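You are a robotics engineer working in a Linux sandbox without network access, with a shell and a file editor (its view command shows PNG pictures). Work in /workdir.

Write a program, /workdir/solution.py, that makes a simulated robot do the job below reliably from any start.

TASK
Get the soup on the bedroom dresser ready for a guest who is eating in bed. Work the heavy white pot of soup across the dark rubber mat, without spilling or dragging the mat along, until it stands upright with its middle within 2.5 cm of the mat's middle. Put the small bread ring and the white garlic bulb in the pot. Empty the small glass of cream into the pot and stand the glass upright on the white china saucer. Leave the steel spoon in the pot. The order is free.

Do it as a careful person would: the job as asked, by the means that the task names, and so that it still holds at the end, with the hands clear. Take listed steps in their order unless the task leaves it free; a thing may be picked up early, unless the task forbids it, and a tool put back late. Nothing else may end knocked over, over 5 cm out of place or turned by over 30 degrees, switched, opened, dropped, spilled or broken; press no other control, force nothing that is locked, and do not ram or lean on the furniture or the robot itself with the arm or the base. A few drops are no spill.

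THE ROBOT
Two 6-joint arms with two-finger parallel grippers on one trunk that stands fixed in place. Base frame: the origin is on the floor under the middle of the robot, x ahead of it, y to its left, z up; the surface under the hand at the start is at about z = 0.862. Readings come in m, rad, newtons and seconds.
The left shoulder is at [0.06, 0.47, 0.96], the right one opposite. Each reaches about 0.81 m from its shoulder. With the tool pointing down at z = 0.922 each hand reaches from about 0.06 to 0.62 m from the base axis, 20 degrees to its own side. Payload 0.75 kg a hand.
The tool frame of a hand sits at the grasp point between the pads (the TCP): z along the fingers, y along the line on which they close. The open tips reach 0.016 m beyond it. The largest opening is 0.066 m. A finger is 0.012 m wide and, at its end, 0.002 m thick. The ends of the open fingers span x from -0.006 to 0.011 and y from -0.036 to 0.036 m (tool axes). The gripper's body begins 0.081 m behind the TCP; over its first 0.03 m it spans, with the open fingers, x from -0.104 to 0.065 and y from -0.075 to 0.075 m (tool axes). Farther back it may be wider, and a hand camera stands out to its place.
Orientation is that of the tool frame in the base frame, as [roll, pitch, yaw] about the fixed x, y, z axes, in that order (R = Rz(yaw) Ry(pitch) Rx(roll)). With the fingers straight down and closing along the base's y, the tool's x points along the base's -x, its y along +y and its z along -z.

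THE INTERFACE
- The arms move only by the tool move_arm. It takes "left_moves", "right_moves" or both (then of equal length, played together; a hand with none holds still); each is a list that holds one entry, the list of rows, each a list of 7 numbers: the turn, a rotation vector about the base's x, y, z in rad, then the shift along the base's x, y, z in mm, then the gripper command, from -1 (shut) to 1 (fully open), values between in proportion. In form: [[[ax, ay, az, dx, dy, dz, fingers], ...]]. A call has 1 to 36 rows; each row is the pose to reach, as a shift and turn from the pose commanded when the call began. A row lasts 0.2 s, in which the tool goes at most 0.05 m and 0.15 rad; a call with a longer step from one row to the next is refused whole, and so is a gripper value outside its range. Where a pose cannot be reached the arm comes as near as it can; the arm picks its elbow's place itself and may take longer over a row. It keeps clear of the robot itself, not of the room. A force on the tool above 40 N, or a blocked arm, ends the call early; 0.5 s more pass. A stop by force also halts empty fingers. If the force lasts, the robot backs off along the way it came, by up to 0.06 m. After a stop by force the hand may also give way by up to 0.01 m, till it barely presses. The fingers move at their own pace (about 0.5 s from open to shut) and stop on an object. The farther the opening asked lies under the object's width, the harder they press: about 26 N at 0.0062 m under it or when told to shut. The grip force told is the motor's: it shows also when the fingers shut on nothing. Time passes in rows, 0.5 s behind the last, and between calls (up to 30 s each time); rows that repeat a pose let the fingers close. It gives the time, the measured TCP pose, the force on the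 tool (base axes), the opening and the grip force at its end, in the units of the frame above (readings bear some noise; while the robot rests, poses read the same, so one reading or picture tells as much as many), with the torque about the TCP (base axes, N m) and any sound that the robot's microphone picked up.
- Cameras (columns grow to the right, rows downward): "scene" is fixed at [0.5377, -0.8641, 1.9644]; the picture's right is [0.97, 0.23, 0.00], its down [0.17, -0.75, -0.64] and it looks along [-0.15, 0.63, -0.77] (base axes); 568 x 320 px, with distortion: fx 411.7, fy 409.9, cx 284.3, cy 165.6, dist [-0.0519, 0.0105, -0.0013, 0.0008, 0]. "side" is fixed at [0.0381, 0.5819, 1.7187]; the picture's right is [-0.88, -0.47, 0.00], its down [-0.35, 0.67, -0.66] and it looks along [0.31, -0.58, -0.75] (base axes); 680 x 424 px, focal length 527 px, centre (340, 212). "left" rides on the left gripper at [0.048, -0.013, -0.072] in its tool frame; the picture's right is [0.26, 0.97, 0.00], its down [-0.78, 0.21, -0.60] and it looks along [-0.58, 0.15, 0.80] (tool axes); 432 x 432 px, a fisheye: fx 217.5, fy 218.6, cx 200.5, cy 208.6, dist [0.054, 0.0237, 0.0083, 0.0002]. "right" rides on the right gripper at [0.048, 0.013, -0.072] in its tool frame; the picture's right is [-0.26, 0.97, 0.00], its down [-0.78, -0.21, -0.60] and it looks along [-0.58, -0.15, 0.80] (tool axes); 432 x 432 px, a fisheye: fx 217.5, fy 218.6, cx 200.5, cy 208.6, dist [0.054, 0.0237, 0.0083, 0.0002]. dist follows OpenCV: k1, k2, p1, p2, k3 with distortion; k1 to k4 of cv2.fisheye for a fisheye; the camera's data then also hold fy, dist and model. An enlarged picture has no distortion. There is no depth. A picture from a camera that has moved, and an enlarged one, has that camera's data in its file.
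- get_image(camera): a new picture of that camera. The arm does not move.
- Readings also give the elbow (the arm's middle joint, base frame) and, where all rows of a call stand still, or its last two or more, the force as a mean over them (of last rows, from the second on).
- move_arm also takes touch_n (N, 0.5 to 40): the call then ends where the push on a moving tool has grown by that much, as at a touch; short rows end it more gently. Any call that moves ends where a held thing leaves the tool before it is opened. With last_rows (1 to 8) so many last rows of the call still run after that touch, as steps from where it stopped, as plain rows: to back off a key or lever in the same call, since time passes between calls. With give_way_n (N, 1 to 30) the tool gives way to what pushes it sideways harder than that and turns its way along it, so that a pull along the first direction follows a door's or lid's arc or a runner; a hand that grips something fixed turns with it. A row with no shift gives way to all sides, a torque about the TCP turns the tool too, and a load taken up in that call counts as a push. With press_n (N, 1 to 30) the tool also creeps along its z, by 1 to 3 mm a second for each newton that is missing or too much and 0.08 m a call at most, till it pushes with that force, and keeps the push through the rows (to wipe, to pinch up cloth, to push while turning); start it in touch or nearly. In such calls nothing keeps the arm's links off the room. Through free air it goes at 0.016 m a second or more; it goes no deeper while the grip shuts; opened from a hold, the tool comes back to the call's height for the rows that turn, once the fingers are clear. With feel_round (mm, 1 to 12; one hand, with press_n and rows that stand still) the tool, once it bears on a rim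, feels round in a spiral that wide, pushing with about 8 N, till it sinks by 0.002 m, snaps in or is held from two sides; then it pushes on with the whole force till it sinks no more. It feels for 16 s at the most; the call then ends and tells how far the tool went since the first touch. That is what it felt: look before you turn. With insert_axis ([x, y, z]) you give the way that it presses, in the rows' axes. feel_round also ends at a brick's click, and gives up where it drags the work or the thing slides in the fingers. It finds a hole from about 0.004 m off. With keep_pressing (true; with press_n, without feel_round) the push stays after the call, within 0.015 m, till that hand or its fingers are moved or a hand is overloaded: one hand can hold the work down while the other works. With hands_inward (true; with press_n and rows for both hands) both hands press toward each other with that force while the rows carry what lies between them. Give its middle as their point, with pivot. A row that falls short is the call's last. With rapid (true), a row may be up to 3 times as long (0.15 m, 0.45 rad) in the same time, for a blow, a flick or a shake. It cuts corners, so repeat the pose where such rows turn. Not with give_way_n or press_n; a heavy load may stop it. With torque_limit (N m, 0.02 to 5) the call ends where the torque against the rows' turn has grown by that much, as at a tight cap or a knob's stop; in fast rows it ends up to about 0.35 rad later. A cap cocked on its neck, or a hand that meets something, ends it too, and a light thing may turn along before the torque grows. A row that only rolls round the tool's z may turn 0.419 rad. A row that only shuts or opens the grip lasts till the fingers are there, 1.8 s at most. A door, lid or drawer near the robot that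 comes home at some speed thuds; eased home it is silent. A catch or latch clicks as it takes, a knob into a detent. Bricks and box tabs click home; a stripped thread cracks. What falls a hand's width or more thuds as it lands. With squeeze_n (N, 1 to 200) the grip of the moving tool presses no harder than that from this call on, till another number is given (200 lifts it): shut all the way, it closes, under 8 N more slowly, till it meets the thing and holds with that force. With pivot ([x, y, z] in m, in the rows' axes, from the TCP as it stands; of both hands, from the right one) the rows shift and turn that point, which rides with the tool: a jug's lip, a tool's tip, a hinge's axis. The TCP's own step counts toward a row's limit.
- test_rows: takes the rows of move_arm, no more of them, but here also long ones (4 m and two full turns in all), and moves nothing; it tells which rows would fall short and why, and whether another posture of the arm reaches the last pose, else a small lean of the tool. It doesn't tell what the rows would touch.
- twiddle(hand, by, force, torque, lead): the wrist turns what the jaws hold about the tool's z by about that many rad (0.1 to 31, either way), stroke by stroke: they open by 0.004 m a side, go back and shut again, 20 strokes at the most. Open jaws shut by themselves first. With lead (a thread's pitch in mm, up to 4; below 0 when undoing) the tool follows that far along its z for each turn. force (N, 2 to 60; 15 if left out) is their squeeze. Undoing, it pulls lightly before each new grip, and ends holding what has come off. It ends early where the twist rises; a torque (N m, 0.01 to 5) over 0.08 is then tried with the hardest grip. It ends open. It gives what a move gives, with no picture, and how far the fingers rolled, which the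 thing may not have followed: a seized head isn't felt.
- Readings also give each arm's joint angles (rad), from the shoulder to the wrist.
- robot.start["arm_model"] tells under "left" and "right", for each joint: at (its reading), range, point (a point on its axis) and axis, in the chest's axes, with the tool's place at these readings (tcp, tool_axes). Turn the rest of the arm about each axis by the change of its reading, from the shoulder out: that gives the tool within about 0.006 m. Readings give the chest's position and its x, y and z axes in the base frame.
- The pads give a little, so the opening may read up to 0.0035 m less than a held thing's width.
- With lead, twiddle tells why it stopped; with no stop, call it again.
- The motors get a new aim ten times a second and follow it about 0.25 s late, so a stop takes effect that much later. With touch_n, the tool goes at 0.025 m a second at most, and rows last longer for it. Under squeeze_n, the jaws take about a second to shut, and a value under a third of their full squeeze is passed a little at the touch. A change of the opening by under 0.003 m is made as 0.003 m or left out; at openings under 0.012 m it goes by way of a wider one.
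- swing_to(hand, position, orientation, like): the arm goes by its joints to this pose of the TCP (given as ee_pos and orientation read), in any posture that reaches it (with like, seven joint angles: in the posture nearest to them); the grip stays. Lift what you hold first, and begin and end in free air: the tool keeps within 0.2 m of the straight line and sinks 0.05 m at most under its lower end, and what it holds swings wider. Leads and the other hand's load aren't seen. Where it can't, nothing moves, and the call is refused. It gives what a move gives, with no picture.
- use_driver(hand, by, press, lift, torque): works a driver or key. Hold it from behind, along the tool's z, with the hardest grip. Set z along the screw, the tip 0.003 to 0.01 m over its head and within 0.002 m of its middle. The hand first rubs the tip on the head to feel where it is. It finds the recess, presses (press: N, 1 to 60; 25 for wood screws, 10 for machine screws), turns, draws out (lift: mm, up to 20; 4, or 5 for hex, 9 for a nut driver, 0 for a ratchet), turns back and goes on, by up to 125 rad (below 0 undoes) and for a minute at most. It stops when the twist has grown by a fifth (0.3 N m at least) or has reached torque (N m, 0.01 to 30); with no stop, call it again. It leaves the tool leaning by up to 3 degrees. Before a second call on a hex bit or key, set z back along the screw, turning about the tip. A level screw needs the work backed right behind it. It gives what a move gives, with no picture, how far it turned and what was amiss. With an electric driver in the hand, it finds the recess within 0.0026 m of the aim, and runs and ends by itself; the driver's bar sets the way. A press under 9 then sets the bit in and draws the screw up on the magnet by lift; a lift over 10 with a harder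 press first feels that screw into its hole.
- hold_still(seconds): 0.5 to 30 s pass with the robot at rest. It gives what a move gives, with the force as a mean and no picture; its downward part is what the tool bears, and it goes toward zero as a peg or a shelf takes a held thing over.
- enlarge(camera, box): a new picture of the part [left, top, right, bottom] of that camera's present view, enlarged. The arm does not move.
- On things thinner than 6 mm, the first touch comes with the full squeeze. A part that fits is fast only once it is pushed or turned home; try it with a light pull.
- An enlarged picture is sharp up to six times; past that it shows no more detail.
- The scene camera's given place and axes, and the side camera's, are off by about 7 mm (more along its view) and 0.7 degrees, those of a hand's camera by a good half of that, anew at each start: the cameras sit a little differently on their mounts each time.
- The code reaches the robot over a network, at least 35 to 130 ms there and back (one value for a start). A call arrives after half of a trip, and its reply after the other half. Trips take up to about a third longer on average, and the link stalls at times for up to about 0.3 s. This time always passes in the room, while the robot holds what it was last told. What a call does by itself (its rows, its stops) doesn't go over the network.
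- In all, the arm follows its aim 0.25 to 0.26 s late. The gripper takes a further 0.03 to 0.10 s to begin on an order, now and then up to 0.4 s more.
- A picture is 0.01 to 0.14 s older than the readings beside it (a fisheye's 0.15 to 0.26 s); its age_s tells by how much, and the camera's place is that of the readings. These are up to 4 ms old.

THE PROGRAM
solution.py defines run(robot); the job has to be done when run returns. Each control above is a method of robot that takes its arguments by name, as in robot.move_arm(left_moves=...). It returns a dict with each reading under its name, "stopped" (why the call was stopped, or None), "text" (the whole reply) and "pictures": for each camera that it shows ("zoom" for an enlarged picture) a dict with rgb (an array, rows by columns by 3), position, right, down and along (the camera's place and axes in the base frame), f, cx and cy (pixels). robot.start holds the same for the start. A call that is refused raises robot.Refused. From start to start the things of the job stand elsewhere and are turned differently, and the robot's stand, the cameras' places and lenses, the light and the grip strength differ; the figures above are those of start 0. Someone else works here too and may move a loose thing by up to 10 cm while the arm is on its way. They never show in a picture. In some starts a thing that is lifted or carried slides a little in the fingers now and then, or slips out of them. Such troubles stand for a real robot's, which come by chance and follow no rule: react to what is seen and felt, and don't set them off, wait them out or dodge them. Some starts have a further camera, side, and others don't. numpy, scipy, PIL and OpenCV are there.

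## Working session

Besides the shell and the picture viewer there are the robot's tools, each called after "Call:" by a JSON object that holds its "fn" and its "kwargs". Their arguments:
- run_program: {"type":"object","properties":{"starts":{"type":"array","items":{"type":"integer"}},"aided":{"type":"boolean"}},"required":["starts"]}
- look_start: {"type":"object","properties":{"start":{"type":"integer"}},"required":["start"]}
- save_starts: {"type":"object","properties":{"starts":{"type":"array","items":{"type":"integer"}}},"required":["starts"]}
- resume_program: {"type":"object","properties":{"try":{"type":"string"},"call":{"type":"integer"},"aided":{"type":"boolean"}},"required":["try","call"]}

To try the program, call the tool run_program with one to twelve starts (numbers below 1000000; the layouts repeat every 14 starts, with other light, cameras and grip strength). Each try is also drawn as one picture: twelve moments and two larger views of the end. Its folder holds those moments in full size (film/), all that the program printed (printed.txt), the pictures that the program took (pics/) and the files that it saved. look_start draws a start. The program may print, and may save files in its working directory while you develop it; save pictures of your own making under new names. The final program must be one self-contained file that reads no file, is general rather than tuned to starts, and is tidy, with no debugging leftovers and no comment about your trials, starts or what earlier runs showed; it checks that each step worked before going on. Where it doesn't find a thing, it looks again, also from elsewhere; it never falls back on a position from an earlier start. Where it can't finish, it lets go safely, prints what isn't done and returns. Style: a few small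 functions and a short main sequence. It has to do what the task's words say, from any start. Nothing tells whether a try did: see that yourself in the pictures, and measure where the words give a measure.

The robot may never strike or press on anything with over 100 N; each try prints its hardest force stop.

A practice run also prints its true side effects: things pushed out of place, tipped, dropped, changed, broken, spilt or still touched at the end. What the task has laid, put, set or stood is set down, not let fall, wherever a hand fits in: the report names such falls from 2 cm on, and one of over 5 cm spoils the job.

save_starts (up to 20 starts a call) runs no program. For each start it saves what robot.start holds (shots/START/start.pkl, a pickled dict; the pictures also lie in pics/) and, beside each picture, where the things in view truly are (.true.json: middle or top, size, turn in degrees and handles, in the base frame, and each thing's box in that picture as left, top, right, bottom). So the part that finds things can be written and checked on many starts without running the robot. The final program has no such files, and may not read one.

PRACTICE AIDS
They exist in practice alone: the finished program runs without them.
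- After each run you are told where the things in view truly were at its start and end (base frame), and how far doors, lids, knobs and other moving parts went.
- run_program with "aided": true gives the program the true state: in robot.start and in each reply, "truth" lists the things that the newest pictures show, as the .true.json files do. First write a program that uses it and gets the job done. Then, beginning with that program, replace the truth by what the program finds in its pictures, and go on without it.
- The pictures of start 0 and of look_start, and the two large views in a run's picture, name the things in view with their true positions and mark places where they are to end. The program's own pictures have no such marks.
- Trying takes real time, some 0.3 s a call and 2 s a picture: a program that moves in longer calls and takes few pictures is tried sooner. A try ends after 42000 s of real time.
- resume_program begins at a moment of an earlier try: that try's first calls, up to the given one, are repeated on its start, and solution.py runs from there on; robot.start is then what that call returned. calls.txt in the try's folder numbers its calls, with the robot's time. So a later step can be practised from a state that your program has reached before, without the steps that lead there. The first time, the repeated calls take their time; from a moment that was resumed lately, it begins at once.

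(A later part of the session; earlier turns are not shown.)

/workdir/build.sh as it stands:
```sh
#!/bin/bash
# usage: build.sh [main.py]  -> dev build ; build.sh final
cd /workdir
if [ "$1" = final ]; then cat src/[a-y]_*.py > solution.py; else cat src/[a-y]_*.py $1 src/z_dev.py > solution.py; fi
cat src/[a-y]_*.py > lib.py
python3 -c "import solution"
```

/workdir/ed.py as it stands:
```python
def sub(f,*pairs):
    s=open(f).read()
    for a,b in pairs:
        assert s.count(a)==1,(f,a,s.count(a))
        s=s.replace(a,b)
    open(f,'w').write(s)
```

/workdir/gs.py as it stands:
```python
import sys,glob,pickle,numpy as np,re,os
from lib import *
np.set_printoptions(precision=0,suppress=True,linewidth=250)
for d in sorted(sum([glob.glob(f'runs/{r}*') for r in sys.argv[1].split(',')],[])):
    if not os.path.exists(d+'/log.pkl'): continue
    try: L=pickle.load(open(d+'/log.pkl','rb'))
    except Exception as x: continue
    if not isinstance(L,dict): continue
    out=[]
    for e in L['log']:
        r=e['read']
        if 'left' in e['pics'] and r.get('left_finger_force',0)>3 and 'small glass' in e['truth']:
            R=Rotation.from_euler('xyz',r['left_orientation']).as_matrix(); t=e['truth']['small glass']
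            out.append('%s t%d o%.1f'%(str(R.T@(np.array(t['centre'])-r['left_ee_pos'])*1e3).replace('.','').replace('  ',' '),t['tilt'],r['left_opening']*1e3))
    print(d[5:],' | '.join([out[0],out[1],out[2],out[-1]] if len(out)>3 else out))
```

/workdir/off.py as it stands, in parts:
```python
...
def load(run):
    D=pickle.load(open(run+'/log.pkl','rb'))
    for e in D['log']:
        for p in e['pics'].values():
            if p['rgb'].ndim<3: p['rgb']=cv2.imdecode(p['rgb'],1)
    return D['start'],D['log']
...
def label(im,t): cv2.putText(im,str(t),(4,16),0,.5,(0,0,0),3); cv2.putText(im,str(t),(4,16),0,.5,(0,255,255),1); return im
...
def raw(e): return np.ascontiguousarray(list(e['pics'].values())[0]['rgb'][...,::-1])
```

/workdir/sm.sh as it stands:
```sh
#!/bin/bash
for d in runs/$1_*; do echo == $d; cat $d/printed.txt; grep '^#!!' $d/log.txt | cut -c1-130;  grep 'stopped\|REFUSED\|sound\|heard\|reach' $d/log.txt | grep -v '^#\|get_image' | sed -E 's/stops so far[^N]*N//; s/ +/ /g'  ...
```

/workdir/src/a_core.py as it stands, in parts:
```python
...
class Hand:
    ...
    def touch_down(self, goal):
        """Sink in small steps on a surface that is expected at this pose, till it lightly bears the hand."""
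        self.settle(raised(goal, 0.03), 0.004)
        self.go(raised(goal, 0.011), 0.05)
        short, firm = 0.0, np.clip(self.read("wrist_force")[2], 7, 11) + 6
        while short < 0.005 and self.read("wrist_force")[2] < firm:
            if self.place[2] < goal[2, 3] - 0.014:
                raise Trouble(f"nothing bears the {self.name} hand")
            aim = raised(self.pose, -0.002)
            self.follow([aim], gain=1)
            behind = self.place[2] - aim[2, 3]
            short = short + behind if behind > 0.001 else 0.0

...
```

Call:
{"fn": "run_program", "kwargs": {"starts": [47,33,41,25,3,24,36,30], "aided": true}}

```text
start 47: the program ran to its end; ended at 152 s after 86 calls; force stops 0; side effects: none; picture: runs/023_start47/film.png
truly, at the start (base frame, m): small enamel pot middle [0.42, -0.02, 0.908], turned 0.0 degrees; bar mat middle [0.42, -0.1, 0.864], turned -90.0 degrees; hard bread ring middle [0.435, -0.364, 0.867], turned -1.0 degrees; small pot top [0.42, -0.02, 0.87], turned 0.0 degrees; garlic middle [0.362, -0.414, 0.882], turned -105.0 degrees; small glass middle [0.309, 0.149, 0.89], turned -27.0 degrees; saucer top [0.51, 0.15, 0.866], turned -90.0 degrees; soup spoon middle [0.591, -0.117, 0.866], turned -90.0 degrees; humidifier dial middle [0.375, 0.37, 0.906], turned to 0.0 degrees (shut 0.0, open 90.0); lid middle [0.6, 0.5, 1.055], turned -90.0 degrees; air humidifier middle [0.494, 0.35, 1.009], turned -90.0 degrees; bottle of soft water middle [0.6, 0.5, 0.961], turned -90.0 degrees; radio volume knob middle [0.599, -0.349, 1.445], turned to 0.0 degrees (shut 0.0, open 270.0); battery charger middle [0.525, -0.35, 0.877], turned -90.0 degrees; battery charger left spring contact middle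 [0.566, -0.331, 0.888], slid to -0.0 (shut 0.0, open 0.004); radio tuning knob middle [0.599, -0.389, 1.445], turned to 0.0 degrees (shut 0.0, open 270.0)
truly, at the end (base frame, m): small enamel pot middle [0.42, -0.02, 0.908], turned 0.0 degrees; bar mat middle [0.42, -0.1, 0.864], turned -90.0 degrees; hard bread ring middle [0.435, -0.364, 0.867], turned -1.0 degrees; small pot top [0.42, -0.02, 0.87], turned 0.0 degrees; garlic middle [0.362, -0.414, 0.882], turned -105.0 degrees; small glass middle [0.511, 0.157, 0.894], turned 8.0 degrees; saucer top [0.51, 0.15, 0.866], turned -90.0 degrees; soup spoon middle [0.591, -0.117, 0.866], turned -90.0 degrees; humidifier dial middle [0.375, 0.37, 0.906], turned to 0.0 degrees (shut 0.0, open 90.0); air humidifier middle [0.494, 0.35, 1.009], turned -90.0 degrees; saucer middle [0.51, 0.15, 0.872], turned -90.0 degrees; battery charger middle [0.525, -0.35, 0.877], turned -90.0 degrees; battery charger middle spring contact middle [0.566, -0.35, 0.888], slid to -0.0 (shut 0.0, open 0.004); battery charger right spring contact middle [0.566, -0.369, 0.888], slid to -0.0 (shut 0.0, open 0.004); battery charger left spring contact middle [0.566, -0.331, 0.888], slid to -0.0 (shut 0.0, open 0.004); radio volume knob middle [0.599, -0.349, 1.445], turned to 0.0 degrees (shut 0.0, open 270.0)
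truly, parts that move: humidifier dial turns from 0 (shut) to 90 (open) degrees: 0 at the start, 0 to 0 on the way, 0 at the end; radio volume knob turns from 0 (shut) to 270 (open) degrees: 0 at the start, 0 to 0 on the way, 0 at the end; battery charger left spring contact slides from 0 (shut) to 4 (open) mm: -0 at the start, -0 to -0 on the way, -0 at the end; radio tuning knob turns from 0 (shut) to 270 (open) degrees: 0 at the start, 0 to 0 on the way, 0 at the end; battery charger middle spring contact slides from 0 (shut) to 4 (open) mm: -0 at the start, -0 to -0 on the way, -0 at the end; battery charger right spring contact slides from 0 (shut) to 4 (open) mm: -0 at the start, -0 to -0 on the way, -0 at the end; left dresser top drawer slides from 0 (shut) to 300 (open) mm: 0 at the start, 0 to 0 on the way, 0 at the end

start 33: the program ran to its end; ended at 152 s after 88 calls; force stops 0; side effects: none; picture: runs/023_start33/film.png
truly, at the start (base frame, m): small enamel pot middle [0.42, -0.02, 0.908], turned 0.0 degrees; bar mat middle [0.42, -0.1, 0.864], turned -90.0 degrees; hard bread ring middle [0.435, -0.364, 0.867], turned -1.0 degrees; small pot top [0.42, -0.02, 0.87], turned 0.0 degrees; garlic middle [0.361, -0.414, 0.882], turned -105.0 degrees; small glass middle [0.309, 0.149, 0.89], turned -27.0 degrees; saucer top [0.51, 0.15, 0.866], turned -90.0 degrees; soup spoon middle [0.591, -0.118, 0.866], turned -90.0 degrees; humidifier dial middle [0.375, 0.37, 0.906], turned to 0.0 degrees (shut 0.0, open 90.0); lid middle [0.6, 0.5, 1.055], turned -90.0 degrees; air humidifier middle [0.494, 0.35, 1.009], turned -90.0 degrees; bottle of soft water middle [0.6, 0.5, 0.961], turned -90.0 degrees; radio volume knob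 middle [0.599, -0.349, 1.445], turned to 0.0 degrees (shut 0.0, open 270.0); battery charger middle [0.525, -0.35, 0.877], turned -90.0 degrees; battery charger left spring contact middle [0.566, -0.331, 0.888], slid to -0.0 (shut 0.0, open 0.004); radio tuning knob middle [0.598, -0.389, 1.445], turned to 0.0 degrees (shut 0.0, open 270.0)
truly, at the end (base frame, m): small enamel pot middle [0.42, -0.02, 0.908], turned 0.0 degrees; bar mat middle [0.42, -0.1, 0.864], turned -90.0 degrees; hard bread ring middle [0.435, -0.364, 0.867], turned -1.0 degrees; small pot top [0.42, -0.02, 0.87], turned 0.0 degrees; garlic middle [0.361, -0.414, 0.882], turned -105.0 degrees; small glass middle [0.512, 0.154, 0.894], turned 18.0 degrees; saucer top [0.51, 0.15, 0.866], turned -90.0 degrees; soup spoon middle [0.591, -0.118, 0.866], turned -90.0 degrees; humidifier dial middle [0.375, 0.37, 0.906], turned to 0.0 degrees (shut 0.0, open 90.0); air humidifier middle [0.494, 0.35, 1.009], turned -90.0 degrees; saucer middle [0.51, 0.15, 0.872], turned -90.0 degrees; battery charger middle [0.525, -0.35, 0.877], turned -90.0 degrees; battery charger middle spring contact middle [0.566, -0.35, 0.888], slid to -0.0 (shut 0.0, open 0.004); battery charger left spring contact middle [0.566, -0.331, 0.888], slid to -0.0 (shut 0.0, open 0.004); battery charger right spring contact middle [0.566, -0.369, 0.888], slid to -0.0 (shut 0.0, open 0.004); radio volume knob middle [0.599, -0.349, 1.445], turned to 0.0 degrees (shut 0.0, open 270.0)
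truly, parts that move: humidifier dial turns from 0 (shut) to 90 (open) degrees: 0 at the start, 0 to 0 on the way, 0 at the end; radio volume knob turns from 0 (shut) to 270 (open) degrees: 0 at the start, 0 to 0 on the way, 0 at the end; battery charger left spring contact slides from 0 (shut) to 4 (open) mm: -0 at the start, -0 to -0 on the way, -0 at the end; radio tuning knob turns from 0 (shut) to 270 (open) degrees: 0 at the start, 0 to 0 on the way, 0 at the end; battery charger middle spring contact slides from 0 (shut) to 4 (open) mm: -0 at the start, -0 to -0 on the way, -0 at the end; battery charger right spring contact slides from 0 (shut) to 4 (open) mm: -0 at the start, -0 to -0 on the way, -0 at the end; left dresser top drawer slides from 0 (shut) to 300 (open) mm: 0 at the start, 0 to 0 on the way, 0 at the end

start 41: the program ran to its end; ended at 149 s after 85 calls; force stops 0; side effects: none; picture: runs/023_start41/film.png
truly, at the start (base frame, m): small enamel pot middle [0.42, 0.03, 0.908], turned 0.0 degrees; bar mat middle [0.42, -0.05, 0.864], turned -90.0 degrees; hard bread ring middle [0.36, -0.271, 0.867], turned -157.0 degrees; small pot top [0.42, 0.03, 0.87], turned 0.0 degrees; garlic middle [0.404, -0.356, 0.882], turned 152.0 degrees; small glass middle [0.338, 0.162, 0.89], turned -65.0 degrees; saucer top [0.478, 0.2, 0.866], turned -1.0 degrees; soup spoon middle [0.591, -0.068, 0.866], turned -90.0 degrees; humidifier dial middle [0.375, 0.42, 0.906], turned to 0.0 degrees (shut 0.0, open 90.0); air humidifier middle [0.494, 0.4, 1.009], turned -90.0 degrees; lid middle [0.6, 0.55, 1.055], turned -90.0 degrees; bottle of soft water middle [0.6, 0.55, 0.961], turned -90.0 degrees
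truly, at the end (base frame, m): small enamel pot middle [0.42, 0.03, 0.908], turned 0.0 degrees; bar mat middle [0.42, -0.05, 0.864], turned -90.0 degrees; hard bread ring middle [0.36, -0.271, 0.867], turned -157.0 degrees; small pot top [0.42, 0.03, 0.87], turned 0.0 degrees; garlic middle [0.404, -0.356, 0.882], turned 152.0 degrees; small glass middle [0.482, 0.206, 0.894], turned -29.0 degrees; saucer top [0.478, 0.2, 0.866], turned -1.0 degrees; soup spoon middle [0.591, -0.068, 0.866], turned -90.0 degrees; saucer middle [0.478, 0.2, 0.872], turned -1.0 degrees; humidifier dial middle [0.375, 0.42, 0.906], turned to 0.0 degrees (shut 0.0, open 90.0); air humidifier middle [0.494, 0.4, 1.009], turned -90.0 degrees; battery charger middle [0.525, -0.3, 0.877], turned -90.0 degrees; phone charging pad middle [0.528, -0.5, 0.867], turned -90.0 degrees
truly, parts that move: humidifier dial turns from 0 (shut) to 90 (open) degrees: 0 at the start, 0 to 0 on the way, 0 at the end; battery charger right spring contact slides from 0 (shut) to 4 (open) mm: -0 at the start, -0 to -0 on the way, -0 at the end; radio volume knob turns from 0 (shut) to 270 (open) degrees: 0 at the start, 0 to 0 on the way, 0 at the end; battery charger left spring contact slides from 0 (shut) to 4 (open) mm: -0 at the start, -0 to -0 on the way, -0 at the end; battery charger middle spring contact slides from 0 (shut) to 4 (open) mm: -0 at the start, -0 to -0 on the way, -0 at the end; left dresser top drawer slides from 0 (shut) to 300 (open) mm: 0 at the start, 0 to 0 on the way, 0 at the end

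start 25: the program ran to its end; ended at 153 s after 90 calls; force stops 0; side effects: none; picture: runs/023_start25/film.png
truly, at the start (base frame, m): small enamel pot middle [0.42, 0.03, 0.908], turned 0.0 degrees; bar mat middle [0.42, -0.05, 0.864], turned -90.0 degrees; hard bread ring middle [0.406, -0.312, 0.867], turned -25.0 degrees; small pot top [0.42, 0.03, 0.87], turned 0.0 degrees; garlic middle [0.402, -0.408, 0.882], turned 171.0 degrees; small glass middle [0.354, 0.254, 0.89], turned 137.0 degrees; saucer top [0.546, 0.191, 0.866], turned 87.0 degrees; soup spoon middle [0.591, -0.067, 0.866], turned -90.0 degrees; humidifier dial middle [0.375, 0.42, 0.906], turned to 0.0 degrees (shut 0.0, open 90.0); air humidifier middle [0.494, 0.4, 1.009], turned -90.0 degrees; lid middle [0.6, 0.55, 1.055], turned -90.0 degrees; desk fan vanes middle [0.531, -0.71, 1.082], turned to 0.0 degrees (shut 0.0, open 180.0); phone charging pad middle [0.528, -0.5, 0.867], turned -90.0 degrees; bottle of soft water middle [0.6, 0.55, 0.961], turned -90.0 degrees; battery charger middle [0.525, -0.3, 0.877], turned -90.0 degrees; battery charger right spring contact middle [0.566, -0.319, 0.888], slid to -0.0 (shut 0.0, open 0.004)
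truly, at the end (base frame, m): small enamel pot middle [0.42, 0.03, 0.908], turned 0.0 degrees; bar mat middle [0.42, -0.05, 0.864], turned -90.0 degrees; hard bread ring middle [0.406, -0.312, 0.867], turned -25.0 degrees; small pot top [0.42, 0.03, 0.87], turned 0.0 degrees; garlic middle [0.402, -0.408, 0.882], turned 171.0 degrees; small glass middle [0.548, 0.198, 0.894], turned 137.0 degrees; saucer top [0.546, 0.191, 0.866], turned 87.0 degrees; soup spoon middle [0.591, -0.067, 0.866], turned -90.0 degrees; humidifier dial middle [0.375, 0.42, 0.906], turned to 0.0 degrees (shut 0.0, open 90.0); air humidifier middle [0.494, 0.4, 1.009], turned -90.0 degrees; battery charger middle [0.525, -0.3, 0.877], turned -90.0 degrees; saucer middle [0.546, 0.191, 0.872], turned 87.0 degrees; battery charger right spring contact middle [0.566, -0.319, 0.888], slid to -0.0 (shut 0.0, open 0.004); battery charger middle spring contact middle [0.566, -0.3, 0.888], slid to -0.0 (shut 0.0, open 0.004); battery charger left spring contact middle [0.566, -0.281, 0.888], slid to -0.0 (shut 0.0, open 0.004); phone charging pad middle [0.528, -0.5, 0.867], turned -90.0 degrees
truly, parts that move: humidifier dial turns from 0 (shut) to 90 (open) degrees: 0 at the start, 0 to 0 on the way, 0 at the end; desk fan vanes turns from 0 (shut) to 180 (open) degrees: 0 at the start, 0 to 0 on the way, 0 at the end; battery charger right spring contact slides from 0 (shut) to 4 (open) mm: -0 at the start, -0 to -0 on the way, -0 at the end; battery charger left spring contact slides from 0 (shut) to 4 (open) mm: -0 at the start, -0 to -0 on the way, -0 at the end; battery charger middle spring contact slides from 0 (shut) to 4 (open) mm: -0 at the start, -0 to -0 on the way, -0 at the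 end; left dresser top drawer slides from 0 (shut) to 300 (open) mm: 0 at the start, 0 to 0 on the way, 0 at the end

start 3: the program ran to its end; ended at 150 s after 86 calls; force stops 0; side effects: none; picture: runs/023_start3/film.png
truly, at the start (base frame, m): small enamel pot middle [0.42, 0.03, 0.908], turned 0.0 degrees; bar mat middle [0.42, -0.05, 0.864], turned -90.0 degrees; hard bread ring middle [0.316, -0.332, 0.867], turned -124.0 degrees; small pot top [0.42, 0.03, 0.87], turned 0.0 degrees; garlic middle [0.42, -0.29, 0.882], turned 112.0 degrees; small glass middle [0.314, 0.153, 0.89], turned 12.0 degrees; saucer top [0.508, 0.194, 0.866], turned 95.0 degrees; soup spoon middle [0.591, -0.067, 0.866], turned -90.0 degrees; humidifier dial middle [0.375, 0.42, 0.906], turned to 0.0 degrees (shut 0.0, open 90.0); air humidifier middle [0.494, 0.4, 1.009], turned -90.0 degrees; lid middle [0.6, 0.55, 1.055], turned -90.0 degrees; desk fan vanes middle [0.531, -0.71, 1.082], turned to 0.0 degrees (shut 0.0, open 180.0); phone charging pad middle [0.528, -0.5, 0.867], turned -90.0 degrees; bottle of soft water middle [0.6, 0.55, 0.961], turned -90.0 degrees; battery charger middle [0.525, -0.3, 0.877], turned -90.0 degrees; desk fan speed dial middle [0.515, -0.71, 0.909], turned to 0.0 degrees (shut 0.0, open 120.0)
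truly, at the end (base frame, m): small enamel pot middle [0.42, 0.03, 0.908], turned 0.0 degrees; bar mat middle [0.42, -0.05, 0.864], turned -90.0 degrees; hard bread ring middle [0.316, -0.332, 0.867], turned -124.0 degrees; small pot top [0.42, 0.03, 0.87], turned 0.0 degrees; garlic middle [0.42, -0.29, 0.882], turned 112.0 degrees; small glass middle [0.512, 0.193, 0.894], turned 43.0 degrees; saucer top [0.508, 0.194, 0.866], turned 95.0 degrees; soup spoon middle [0.591, -0.067, 0.866], turned -90.0 degrees; humidifier dial middle [0.375, 0.42, 0.906], turned to 0.0 degrees (shut 0.0, open 90.0); saucer middle [0.508, 0.194, 0.872], turned 95.0 degrees; air humidifier middle [0.494, 0.4, 1.009], turned -90.0 degrees; battery charger middle [0.525, -0.3, 0.877], turned -90.0 degrees; radio tuning knob middle [0.599, -0.339, 1.445], turned to 0.0 degrees (shut 0.0, open 270.0); phone charging pad middle [0.528, -0.5, 0.867], turned -90.0 degrees; radio volume knob middle [0.599, -0.299, 1.445], turned to 0.0 degrees (shut 0.0, open 270.0)
truly, parts that move: humidifier dial turns from 0 (shut) to 90 (open) degrees: 0 at the start, 0 to 0 on the way, 0 at the end; desk fan vanes turns from 0 (shut) to 180 (open) degrees: 0 at the start, 0 to 0 on the way, 0 at the end; desk fan speed dial turns from 0 (shut) to 120 (open) degrees: 0 at the start, 0 to 0 on the way, 0 at the end; radio volume knob turns from 0 (shut) to 270 (open) degrees: 0 at the start, 0 to 0 on the way, 0 at the end; battery charger left spring contact slides from 0 (shut) to 4 (open) mm: -0 at the start, -0 to -0 on the way, -0 at the end; battery charger middle spring contact slides from 0 (shut) to 4 (open) mm: -0 at the start, -0 to -0 on the way, -0 at the end; battery charger right spring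 contact slides from 0 (shut) to 4 (open) mm: -0 at the start, -0 to -0 on the way, -0 at the end; right dresser top drawer slides from 0 (shut) to 300 (open) mm: 0 at the start, 0 to 0 on the way, 0 at the end

start 24: the program ran to its end; ended at 154 s after 87 calls; force stops 0; side effects: none; picture: runs/023_start24/film.png
truly, at the start (base frame, m): small enamel pot middle [0.42, 0.03, 0.908], turned 0.0 degrees; bar mat middle [0.42, -0.05, 0.864], turned -90.0 degrees; hard bread ring middle [0.31, -0.275, 0.867], turned 87.0 degrees; small pot top [0.42, 0.03, 0.87], turned 0.0 degrees; garlic middle [0.368, -0.403, 0.882], turned -133.0 degrees; small glass middle [0.358, 0.214, 0.89], turned -33.0 degrees; saucer top [0.587, 0.202, 0.866], turned 179.0 degrees; soup spoon middle [0.591, -0.067, 0.866], turned -90.0 degrees; humidifier dial middle [0.375, 0.42, 0.906], turned to 0.0 degrees (shut 0.0, open 90.0); air humidifier middle [0.494, 0.4, 1.009], turned -90.0 degrees; lid middle [0.6, 0.55, 1.055], turned -90.0 degrees; desk fan vanes middle [0.531, -0.71, 1.082], turned to 0.0 degrees (shut 0.0, open 180.0); phone charging pad middle [0.528, -0.5, 0.867], turned -90.0 degrees; bottle of soft water middle [0.6, 0.55, 0.961], turned -90.0 degrees; battery charger middle [0.525, -0.3, 0.877], turned -90.0 degrees; desk fan middle [0.582, -0.71, 1.026], turned -90.0 degrees
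truly, at the end (base frame, m): small enamel pot middle [0.42, 0.03, 0.908], turned 0.0 degrees; bar mat middle [0.42, -0.05, 0.864], turned -90.0 degrees; hard bread ring middle [0.31, -0.275, 0.867], turned 87.0 degrees; small pot top [0.42, 0.03, 0.87], turned 0.0 degrees; garlic middle [0.368, -0.403, 0.882], turned -133.0 degrees; small glass middle [0.581, 0.203, 0.894], turned -13.0 degrees; saucer top [0.587, 0.202, 0.866], turned 179.0 degrees; soup spoon middle [0.591, -0.067, 0.866], turned -90.0 degrees; humidifier dial middle [0.375, 0.42, 0.906], turned to 0.0 degrees (shut 0.0, open 90.0); air humidifier middle [0.494, 0.4, 1.009], turned -90.0 degrees; battery charger middle [0.525, -0.3, 0.877], turned -90.0 degrees; phone charging pad middle [0.528, -0.5, 0.867], turned -90.0 degrees; radio tuning knob middle [0.599, -0.339, 1.445], turned to 0.0 degrees (shut 0.0, open 270.0)
truly, parts that move: humidifier dial turns from 0 (shut) to 90 (open) degrees: 0 at the start, 0 to 0 on the way, 0 at the end; desk fan vanes turns from 0 (shut) to 180 (open) degrees: 0 at the start, 0 to 0 on the way, 0 at the end; radio volume knob turns from 0 (shut) to 270 (open) degrees: 0 at the start, 0 to 0 on the way, 0 at the end; battery charger left spring contact slides from 0 (shut) to 4 (open) mm: -0 at the start, -0 to -0 on the way, -0 at the end; battery charger middle spring contact slides from 0 (shut) to 4 (open) mm: -0 at the start, -0 to -0 on the way, -0 at the end; battery charger right spring contact slides from 0 (shut) to 4 (open) mm: -0 at the start, -0 to -0 on the way, -0 at the end; radio tuning knob turns from 0 (shut) to 270 (open) degrees: 0 at the start, 0 to 0 on the way, 0 at the end; left dresser top drawer slides from 0 (shut) to 300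 (open) mm: 0 at the start, 0 to 0 on the way, 0 at the end

start 36: the program ran to its end; ended at 151 s after 86 calls; force stops 0; side effects: none; picture: runs/023_start36/film.png
truly, at the start (base frame, m): small enamel pot middle [0.42, -0.02, 0.908], turned 0.0 degrees; bar mat middle [0.42, -0.1, 0.864], turned -90.0 degrees; hard bread ring middle [0.37, -0.339, 0.867], turned 24.0 degrees; small pot top [0.42, -0.02, 0.87], turned 0.0 degrees; garlic middle [0.409, -0.418, 0.882], turned 39.0 degrees; small glass middle [0.391, 0.146, 0.89], turned -146.0 degrees; saucer top [0.648, 0.147, 0.866], turned -104.0 degrees; soup spoon middle [0.591, -0.117, 0.866], turned -90.0 degrees; humidifier dial middle [0.375, 0.37, 0.906], turned to 0.0 degrees (shut 0.0, open 90.0); lid middle [0.6, 0.5, 1.055], turned -90.0 degrees; air humidifier middle [0.494, 0.35, 1.009], turned -90.0 degrees; bottle of soft water middle [0.6, 0.5, 0.961], turned -90.0 degrees; radio volume knob middle [0.599, -0.349, 1.445], turned to 0.0 degrees (shut 0.0, open 270.0); battery charger middle [0.525, -0.35, 0.877], turned -90.0 degrees; radio tuning knob middle [0.599, -0.389, 1.445], turned to 0.0 degrees (shut 0.0, open 270.0)
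truly, at the end (base frame, m): small enamel pot middle [0.42, -0.02, 0.908], turned 0.0 degrees; bar mat middle [0.42, -0.1, 0.864], turned -90.0 degrees; hard bread ring middle [0.37, -0.339, 0.867], turned 24.0 degrees; small pot top [0.42, -0.02, 0.87], turned 0.0 degrees; garlic middle [0.409, -0.418, 0.882], turned 39.0 degrees; small glass middle [0.63, 0.166, 0.894], turned -101.0 degrees; saucer top [0.648, 0.147, 0.866], turned -104.0 degrees; soup spoon middle [0.591, -0.117, 0.866], turned -90.0 degrees; humidifier dial middle [0.375, 0.37, 0.906], turned to 0.0 degrees (shut 0.0, open 90.0); air humidifier middle [0.494, 0.35, 1.009], turned -90.0 degrees; battery charger middle [0.525, -0.35, 0.877], turned -90.0 degrees; battery charger right spring contact middle [0.566, -0.369, 0.888], slid to -0.0 (shut 0.0, open 0.004); radio volume knob middle [0.599, -0.349, 1.445], turned to 0.0 degrees (shut 0.0, open 270.0)
truly, parts that move: humidifier dial turns from 0 (shut) to 90 (open) degrees: 0 at the start, 0 to 0 on the way, 0 at the end; radio volume knob turns from 0 (shut) to 270 (open) degrees: 0 at the start, 0 to 0 on the way, 0 at the end; radio tuning knob turns from 0 (shut) to 270 (open) degrees: 0 at the start, 0 to 0 on the way, 0 at the end; battery charger left spring contact slides from 0 (shut) to 4 (open) mm: -0 at the start, -0 to -0 on the way, -0 at the end; battery charger middle spring contact slides from 0 (shut) to 4 (open) mm: -0 at the start, -0 to -0 on the way, -0 at the end; battery charger right spring contact slides from 0 (shut) to 4 (open) mm: -0 at the start, -0 to -0 on the way, -0 at the end; left dresser top drawer slides from 0 (shut) to 300 (open) mm: 0 at the start, 0 to 0 on the way, 0 at the end

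start 30: the program ran to its end; ended at 150 s after 88 calls; force stops 0; side effects: none; picture: runs/023_start30/film.png
truly, at the start (base frame, m): small enamel pot middle [0.42, -0.02, 0.908], turned 0.0 degrees; bar mat middle [0.42, -0.1, 0.864], turned -90.0 degrees; hard bread ring middle [0.294, -0.448, 0.867], turned -118.0 degrees; small pot top [0.42, -0.02, 0.87], turned 0.0 degrees; garlic middle [0.419, -0.305, 0.882], turned 83.0 degrees; small glass middle [0.323, 0.166, 0.89], turned 141.0 degrees; saucer top [0.468, 0.145, 0.866], turned 82.0 degrees; soup spoon middle [0.591, -0.117, 0.866], turned -90.0 degrees; humidifier dial middle [0.375, 0.37, 0.906], turned to 0.0 degrees (shut 0.0, open 90.0); lid middle [0.6, 0.5, 1.055], turned -90.0 degrees; air humidifier middle [0.494, 0.35, 1.009], turned -90.0 degrees; bottle of soft water middle [0.6, 0.5, 0.961], turned -90.0 degrees; radio volume knob middle [0.599, -0.349, 1.445], turned to 0.0 degrees (shut 0.0, open 270.0); battery charger middle [0.525, -0.35, 0.877], turned -90.0 degrees; radio tuning knob middle [0.599, -0.389, 1.445], turned to 0.0 degrees (shut 0.0, open 270.0); home preserves book middle [0.628, 0.422, 1.496], turned -90.0 degrees
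truly, at the end (base frame, m): small enamel pot middle [0.42, -0.02, 0.908], turned 0.0 degrees; bar mat middle [0.42, -0.1, 0.864], turned -90.0 degrees; hard bread ring middle [0.294, -0.448, 0.867], turned -118.0 degrees; small pot top [0.42, -0.02, 0.87], turned 0.0 degrees; garlic middle [0.419, -0.305, 0.882], turned 83.0 degrees; small glass middle [0.471, 0.149, 0.894], turned 174.0 degrees; saucer top [0.468, 0.145, 0.866], turned 82.0 degrees; soup spoon middle [0.591, -0.117, 0.866], turned -90.0 degrees; humidifier dial middle [0.375, 0.37, 0.906], turned to 0.0 degrees (shut 0.0, open 90.0); saucer middle [0.468, 0.145, 0.872], turned 82.0 degrees; air humidifier middle [0.494, 0.35, 1.009], turned -90.0 degrees; battery charger middle [0.525, -0.35, 0.877], turned -90.0 degrees; battery charger middle spring contact middle [0.566, -0.35, 0.888], slid to -0.0 (shut 0.0, open 0.004); radio volume knob middle [0.599, -0.349, 1.445], turned to 0.0 degrees (shut 0.0, open 270.0); radio tuning knob middle [0.599, -0.389, 1.445], turned to 0.0 degrees (shut 0.0, open 270.0)
truly, parts that move: humidifier dial turns from 0 (shut) to 90 (open) degrees: 0 at the start, 0 to 0 on the way, 0 at the end; radio volume knob turns from 0 (shut) to 270 (open) degrees: 0 at the start, 0 to 0 on the way, 0 at the end; radio tuning knob turns from 0 (shut) to 270 (open) degrees: 0 at the start, 0 to 0 on the way, 0 at the end; battery charger right spring contact slides from 0 (shut) to 4 (open) mm: -0 at the start, -0 to -0 on the way, -0 at the end; battery charger left spring contact slides from 0 (shut) to 4 (open) mm: -0 at the start, -0 to -0 on the way, -0 at the end; battery charger middle spring contact slides from 0 (shut) to 4 (open) mm: -0 at the start, -0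 to -0 on the way, -0 at the end; left dresser top drawer slides from 0 (shut) to 300 (open) mm: 0 at the start, 0 to 0 on the way, 0 at the end
```

```bash
cd /workdir && python3 gs.py 023; ./sm.sh 023
```

```text
023_start24 [ 1 -2 13] t1 o40.7 | [ 1 -4 14] t1 o39.6 | [ 1 -4 14] t1 o39.3 | [ 0 -2 13] t0 o39.1
023_start25 [ 3 -3 12] t1 o41.2 | [ 6 -6 9] t1 o40.4 | [ 7 -5 9] t2 o40.2 | [ 5 -2 11] t1 o40.0
023_start3 [ 2 -3 11] t1 o38.8 | [ 4 -5 10] t0 o38.8 | [ 4 -5 10] t1 o38.4 | [ 4 -2 10] t0 o38.4
023_start30 [12 5 13] t1 o40.5 | [11 7 14] t1 o40.5 | [ 8 7 13] t0 o37.8 | [ 5 8 10] t1 o37.0
023_start33 [ -1 -10  9] t0 o38.4 | [ 3 -13  8] t0 o38.4 | [ -1 -13  1] t4 o36.8 | [ 5 -10  1] t0 o36.8
023_start36 [ 8 4 18] t0 o40.7 | [ 7 6 19] t2 o40.7 | [ 7 6 19] t0 o40.7 | [ 4 4 18] t0 o40.7
023_start41 [10 4 9] t0 o38.2 | [11 3 11] t1 o38.2 | [11 3 10] t0 o38.0 | [10 7 11] t1 o38.0
023_start47 [ -0 -11  9] t0 o38.4 | [ 4 -13  8] t1 o38.4 | [ 2 -13  6] t2 o38.0 | [ 5 -10  3] t1 o37.2
== runs/023_start24
saucer 75 61 66 80; humidifier 51; pot 95 1.00 93 96 87; glass 91 82 83; 
== runs/023_start25
saucer 68 51 69 79; humidifier 56; pot 92 1.00 97 80 75; glass 87 85 83; 
== runs/023_start3
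saucer 72 72 76 88; humidifier 57; pot 85 97 97 78 68; glass 87 91 71; 
== runs/023_start30
saucer 73 81 69 78; humidifier 54; pot 98 74 92 78 77; glass 86 76 73; 
== runs/023_start33
saucer 69 69 64 81; humidifier 60; pot 99 90 93 81 86; glass 85 74 74; 
== runs/023_start36
saucer 65 56 57 60; humidifier 50; pot 99 67 99 98 72; glass 93 83 82; 
== runs/023_start41
saucer 73 66 60 86; humidifier 47; pot 82 74 93 71 65; glass 92 89 82; 
== runs/023_start47
saucer 72 80 63 83; humidifier 62; pot 93 88 93 69 73; glass 79 70 75; 
```

```bash
cd /workdir && python3 - <<'E'
from off import *
a=[];b=[];c=[]
for r in sorted(glob.glob('runs/023_*')):
    start,L=load(r)
    E=[e for e in L if 'left' in e['pics'] and e['read'].get('left_finger_force',0)>3]
    a.append(label(raw(E[1])[10:290,90:310].copy(),r[9:])); b.append(raw(E[2])[10:290,90:310].copy()); c.append(cv2.resize(raw(L[-1])[0:220,60:340],(220,173)))
cv2.imwrite('/tmp/a.png',np.vstack([np.hstack(x) for x in(a,b,c)]))
E
./build.sh final; cp solution.py final_v2.py
```

```text
(no output)
```

View /tmp/a.png

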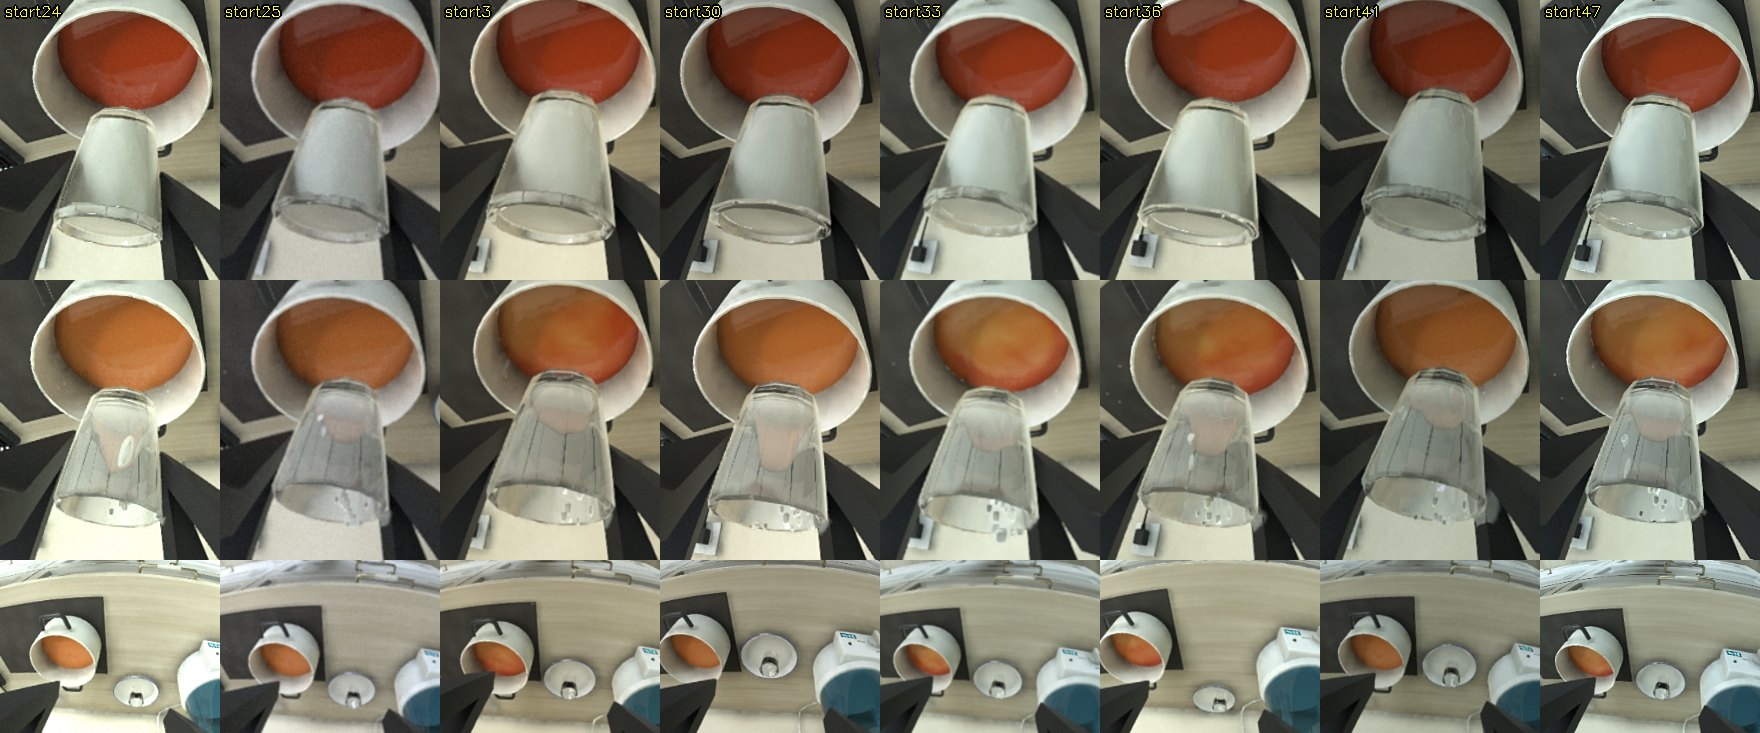

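```bash
cd /workdir && for d in runs/023_*; do echo -n "$d grip "; grep 'grasp>shut' $d/log.txt | sed -E 's/.*tip \[([^]]*)\].*/\1/' | awk '{printf "%s ",$3}'; echo -n " down "; grep 'stand_glass>touch_down' $d/log.txt | sed -E 's/.*tip \[([^]]*)\].* F \[([^]]*)\].*/\1 \2/' | awk '{printf "%.1f/%.0f ",($3-0.866)*1000,$6}'; echo; done
```

```text
runs/023_start24 grip 0.8896  down 55.3/6 34.9/6 29.9/6 28.4/10 28.4/11 28.2/13 27.9/14 
runs/023_start25 grip 0.893  down 56.1/6 35.5/5 33.0/7 32.3/4 32.3/10 32.0/12 
runs/023_start3 grip 0.8888  down 55.1/6 36.3/6 33.6/6 30.1/6 27.3/7 27.1/12 27.0/12 27.1/13 
runs/023_start30 grip 0.8907  down 55.1/6 35.6/6 32.2/7 28.7/6 24.2/4 22.6/9 22.4/12 22.3/14 
runs/023_start33 grip 0.8909  down 58.1/6 38.8/6 35.6/7 31.3/6 26.7/7 23.5/4 23.5/9 23.0/12 22.7/12 
runs/023_start36 grip 0.8909  down 46.0/5 66.9/-3 58.1/4 34.3/2 28.9/4 28.6/8 28.5/7 28.3/11 
runs/023_start41 grip 0.889  down 58.2/6 34.1/7 30.7/7 27.6/4 27.6/9 27.5/14 
runs/023_start47 grip 0.8908  down 54.9/6 35.6/6 30.4/6 25.4/8 25.4/8 25.0/11 25.0/12 
```

```bash
cd /workdir && python3 - <<'E'
from ed import sub
sub('src/a_core.py',('goal[2, 3] - 0.014','goal[2, 3] - 0.02'))
E
./build.sh final; cp solution.py final_v2.py; grep -c DEV solution.py
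```

```text
0
```

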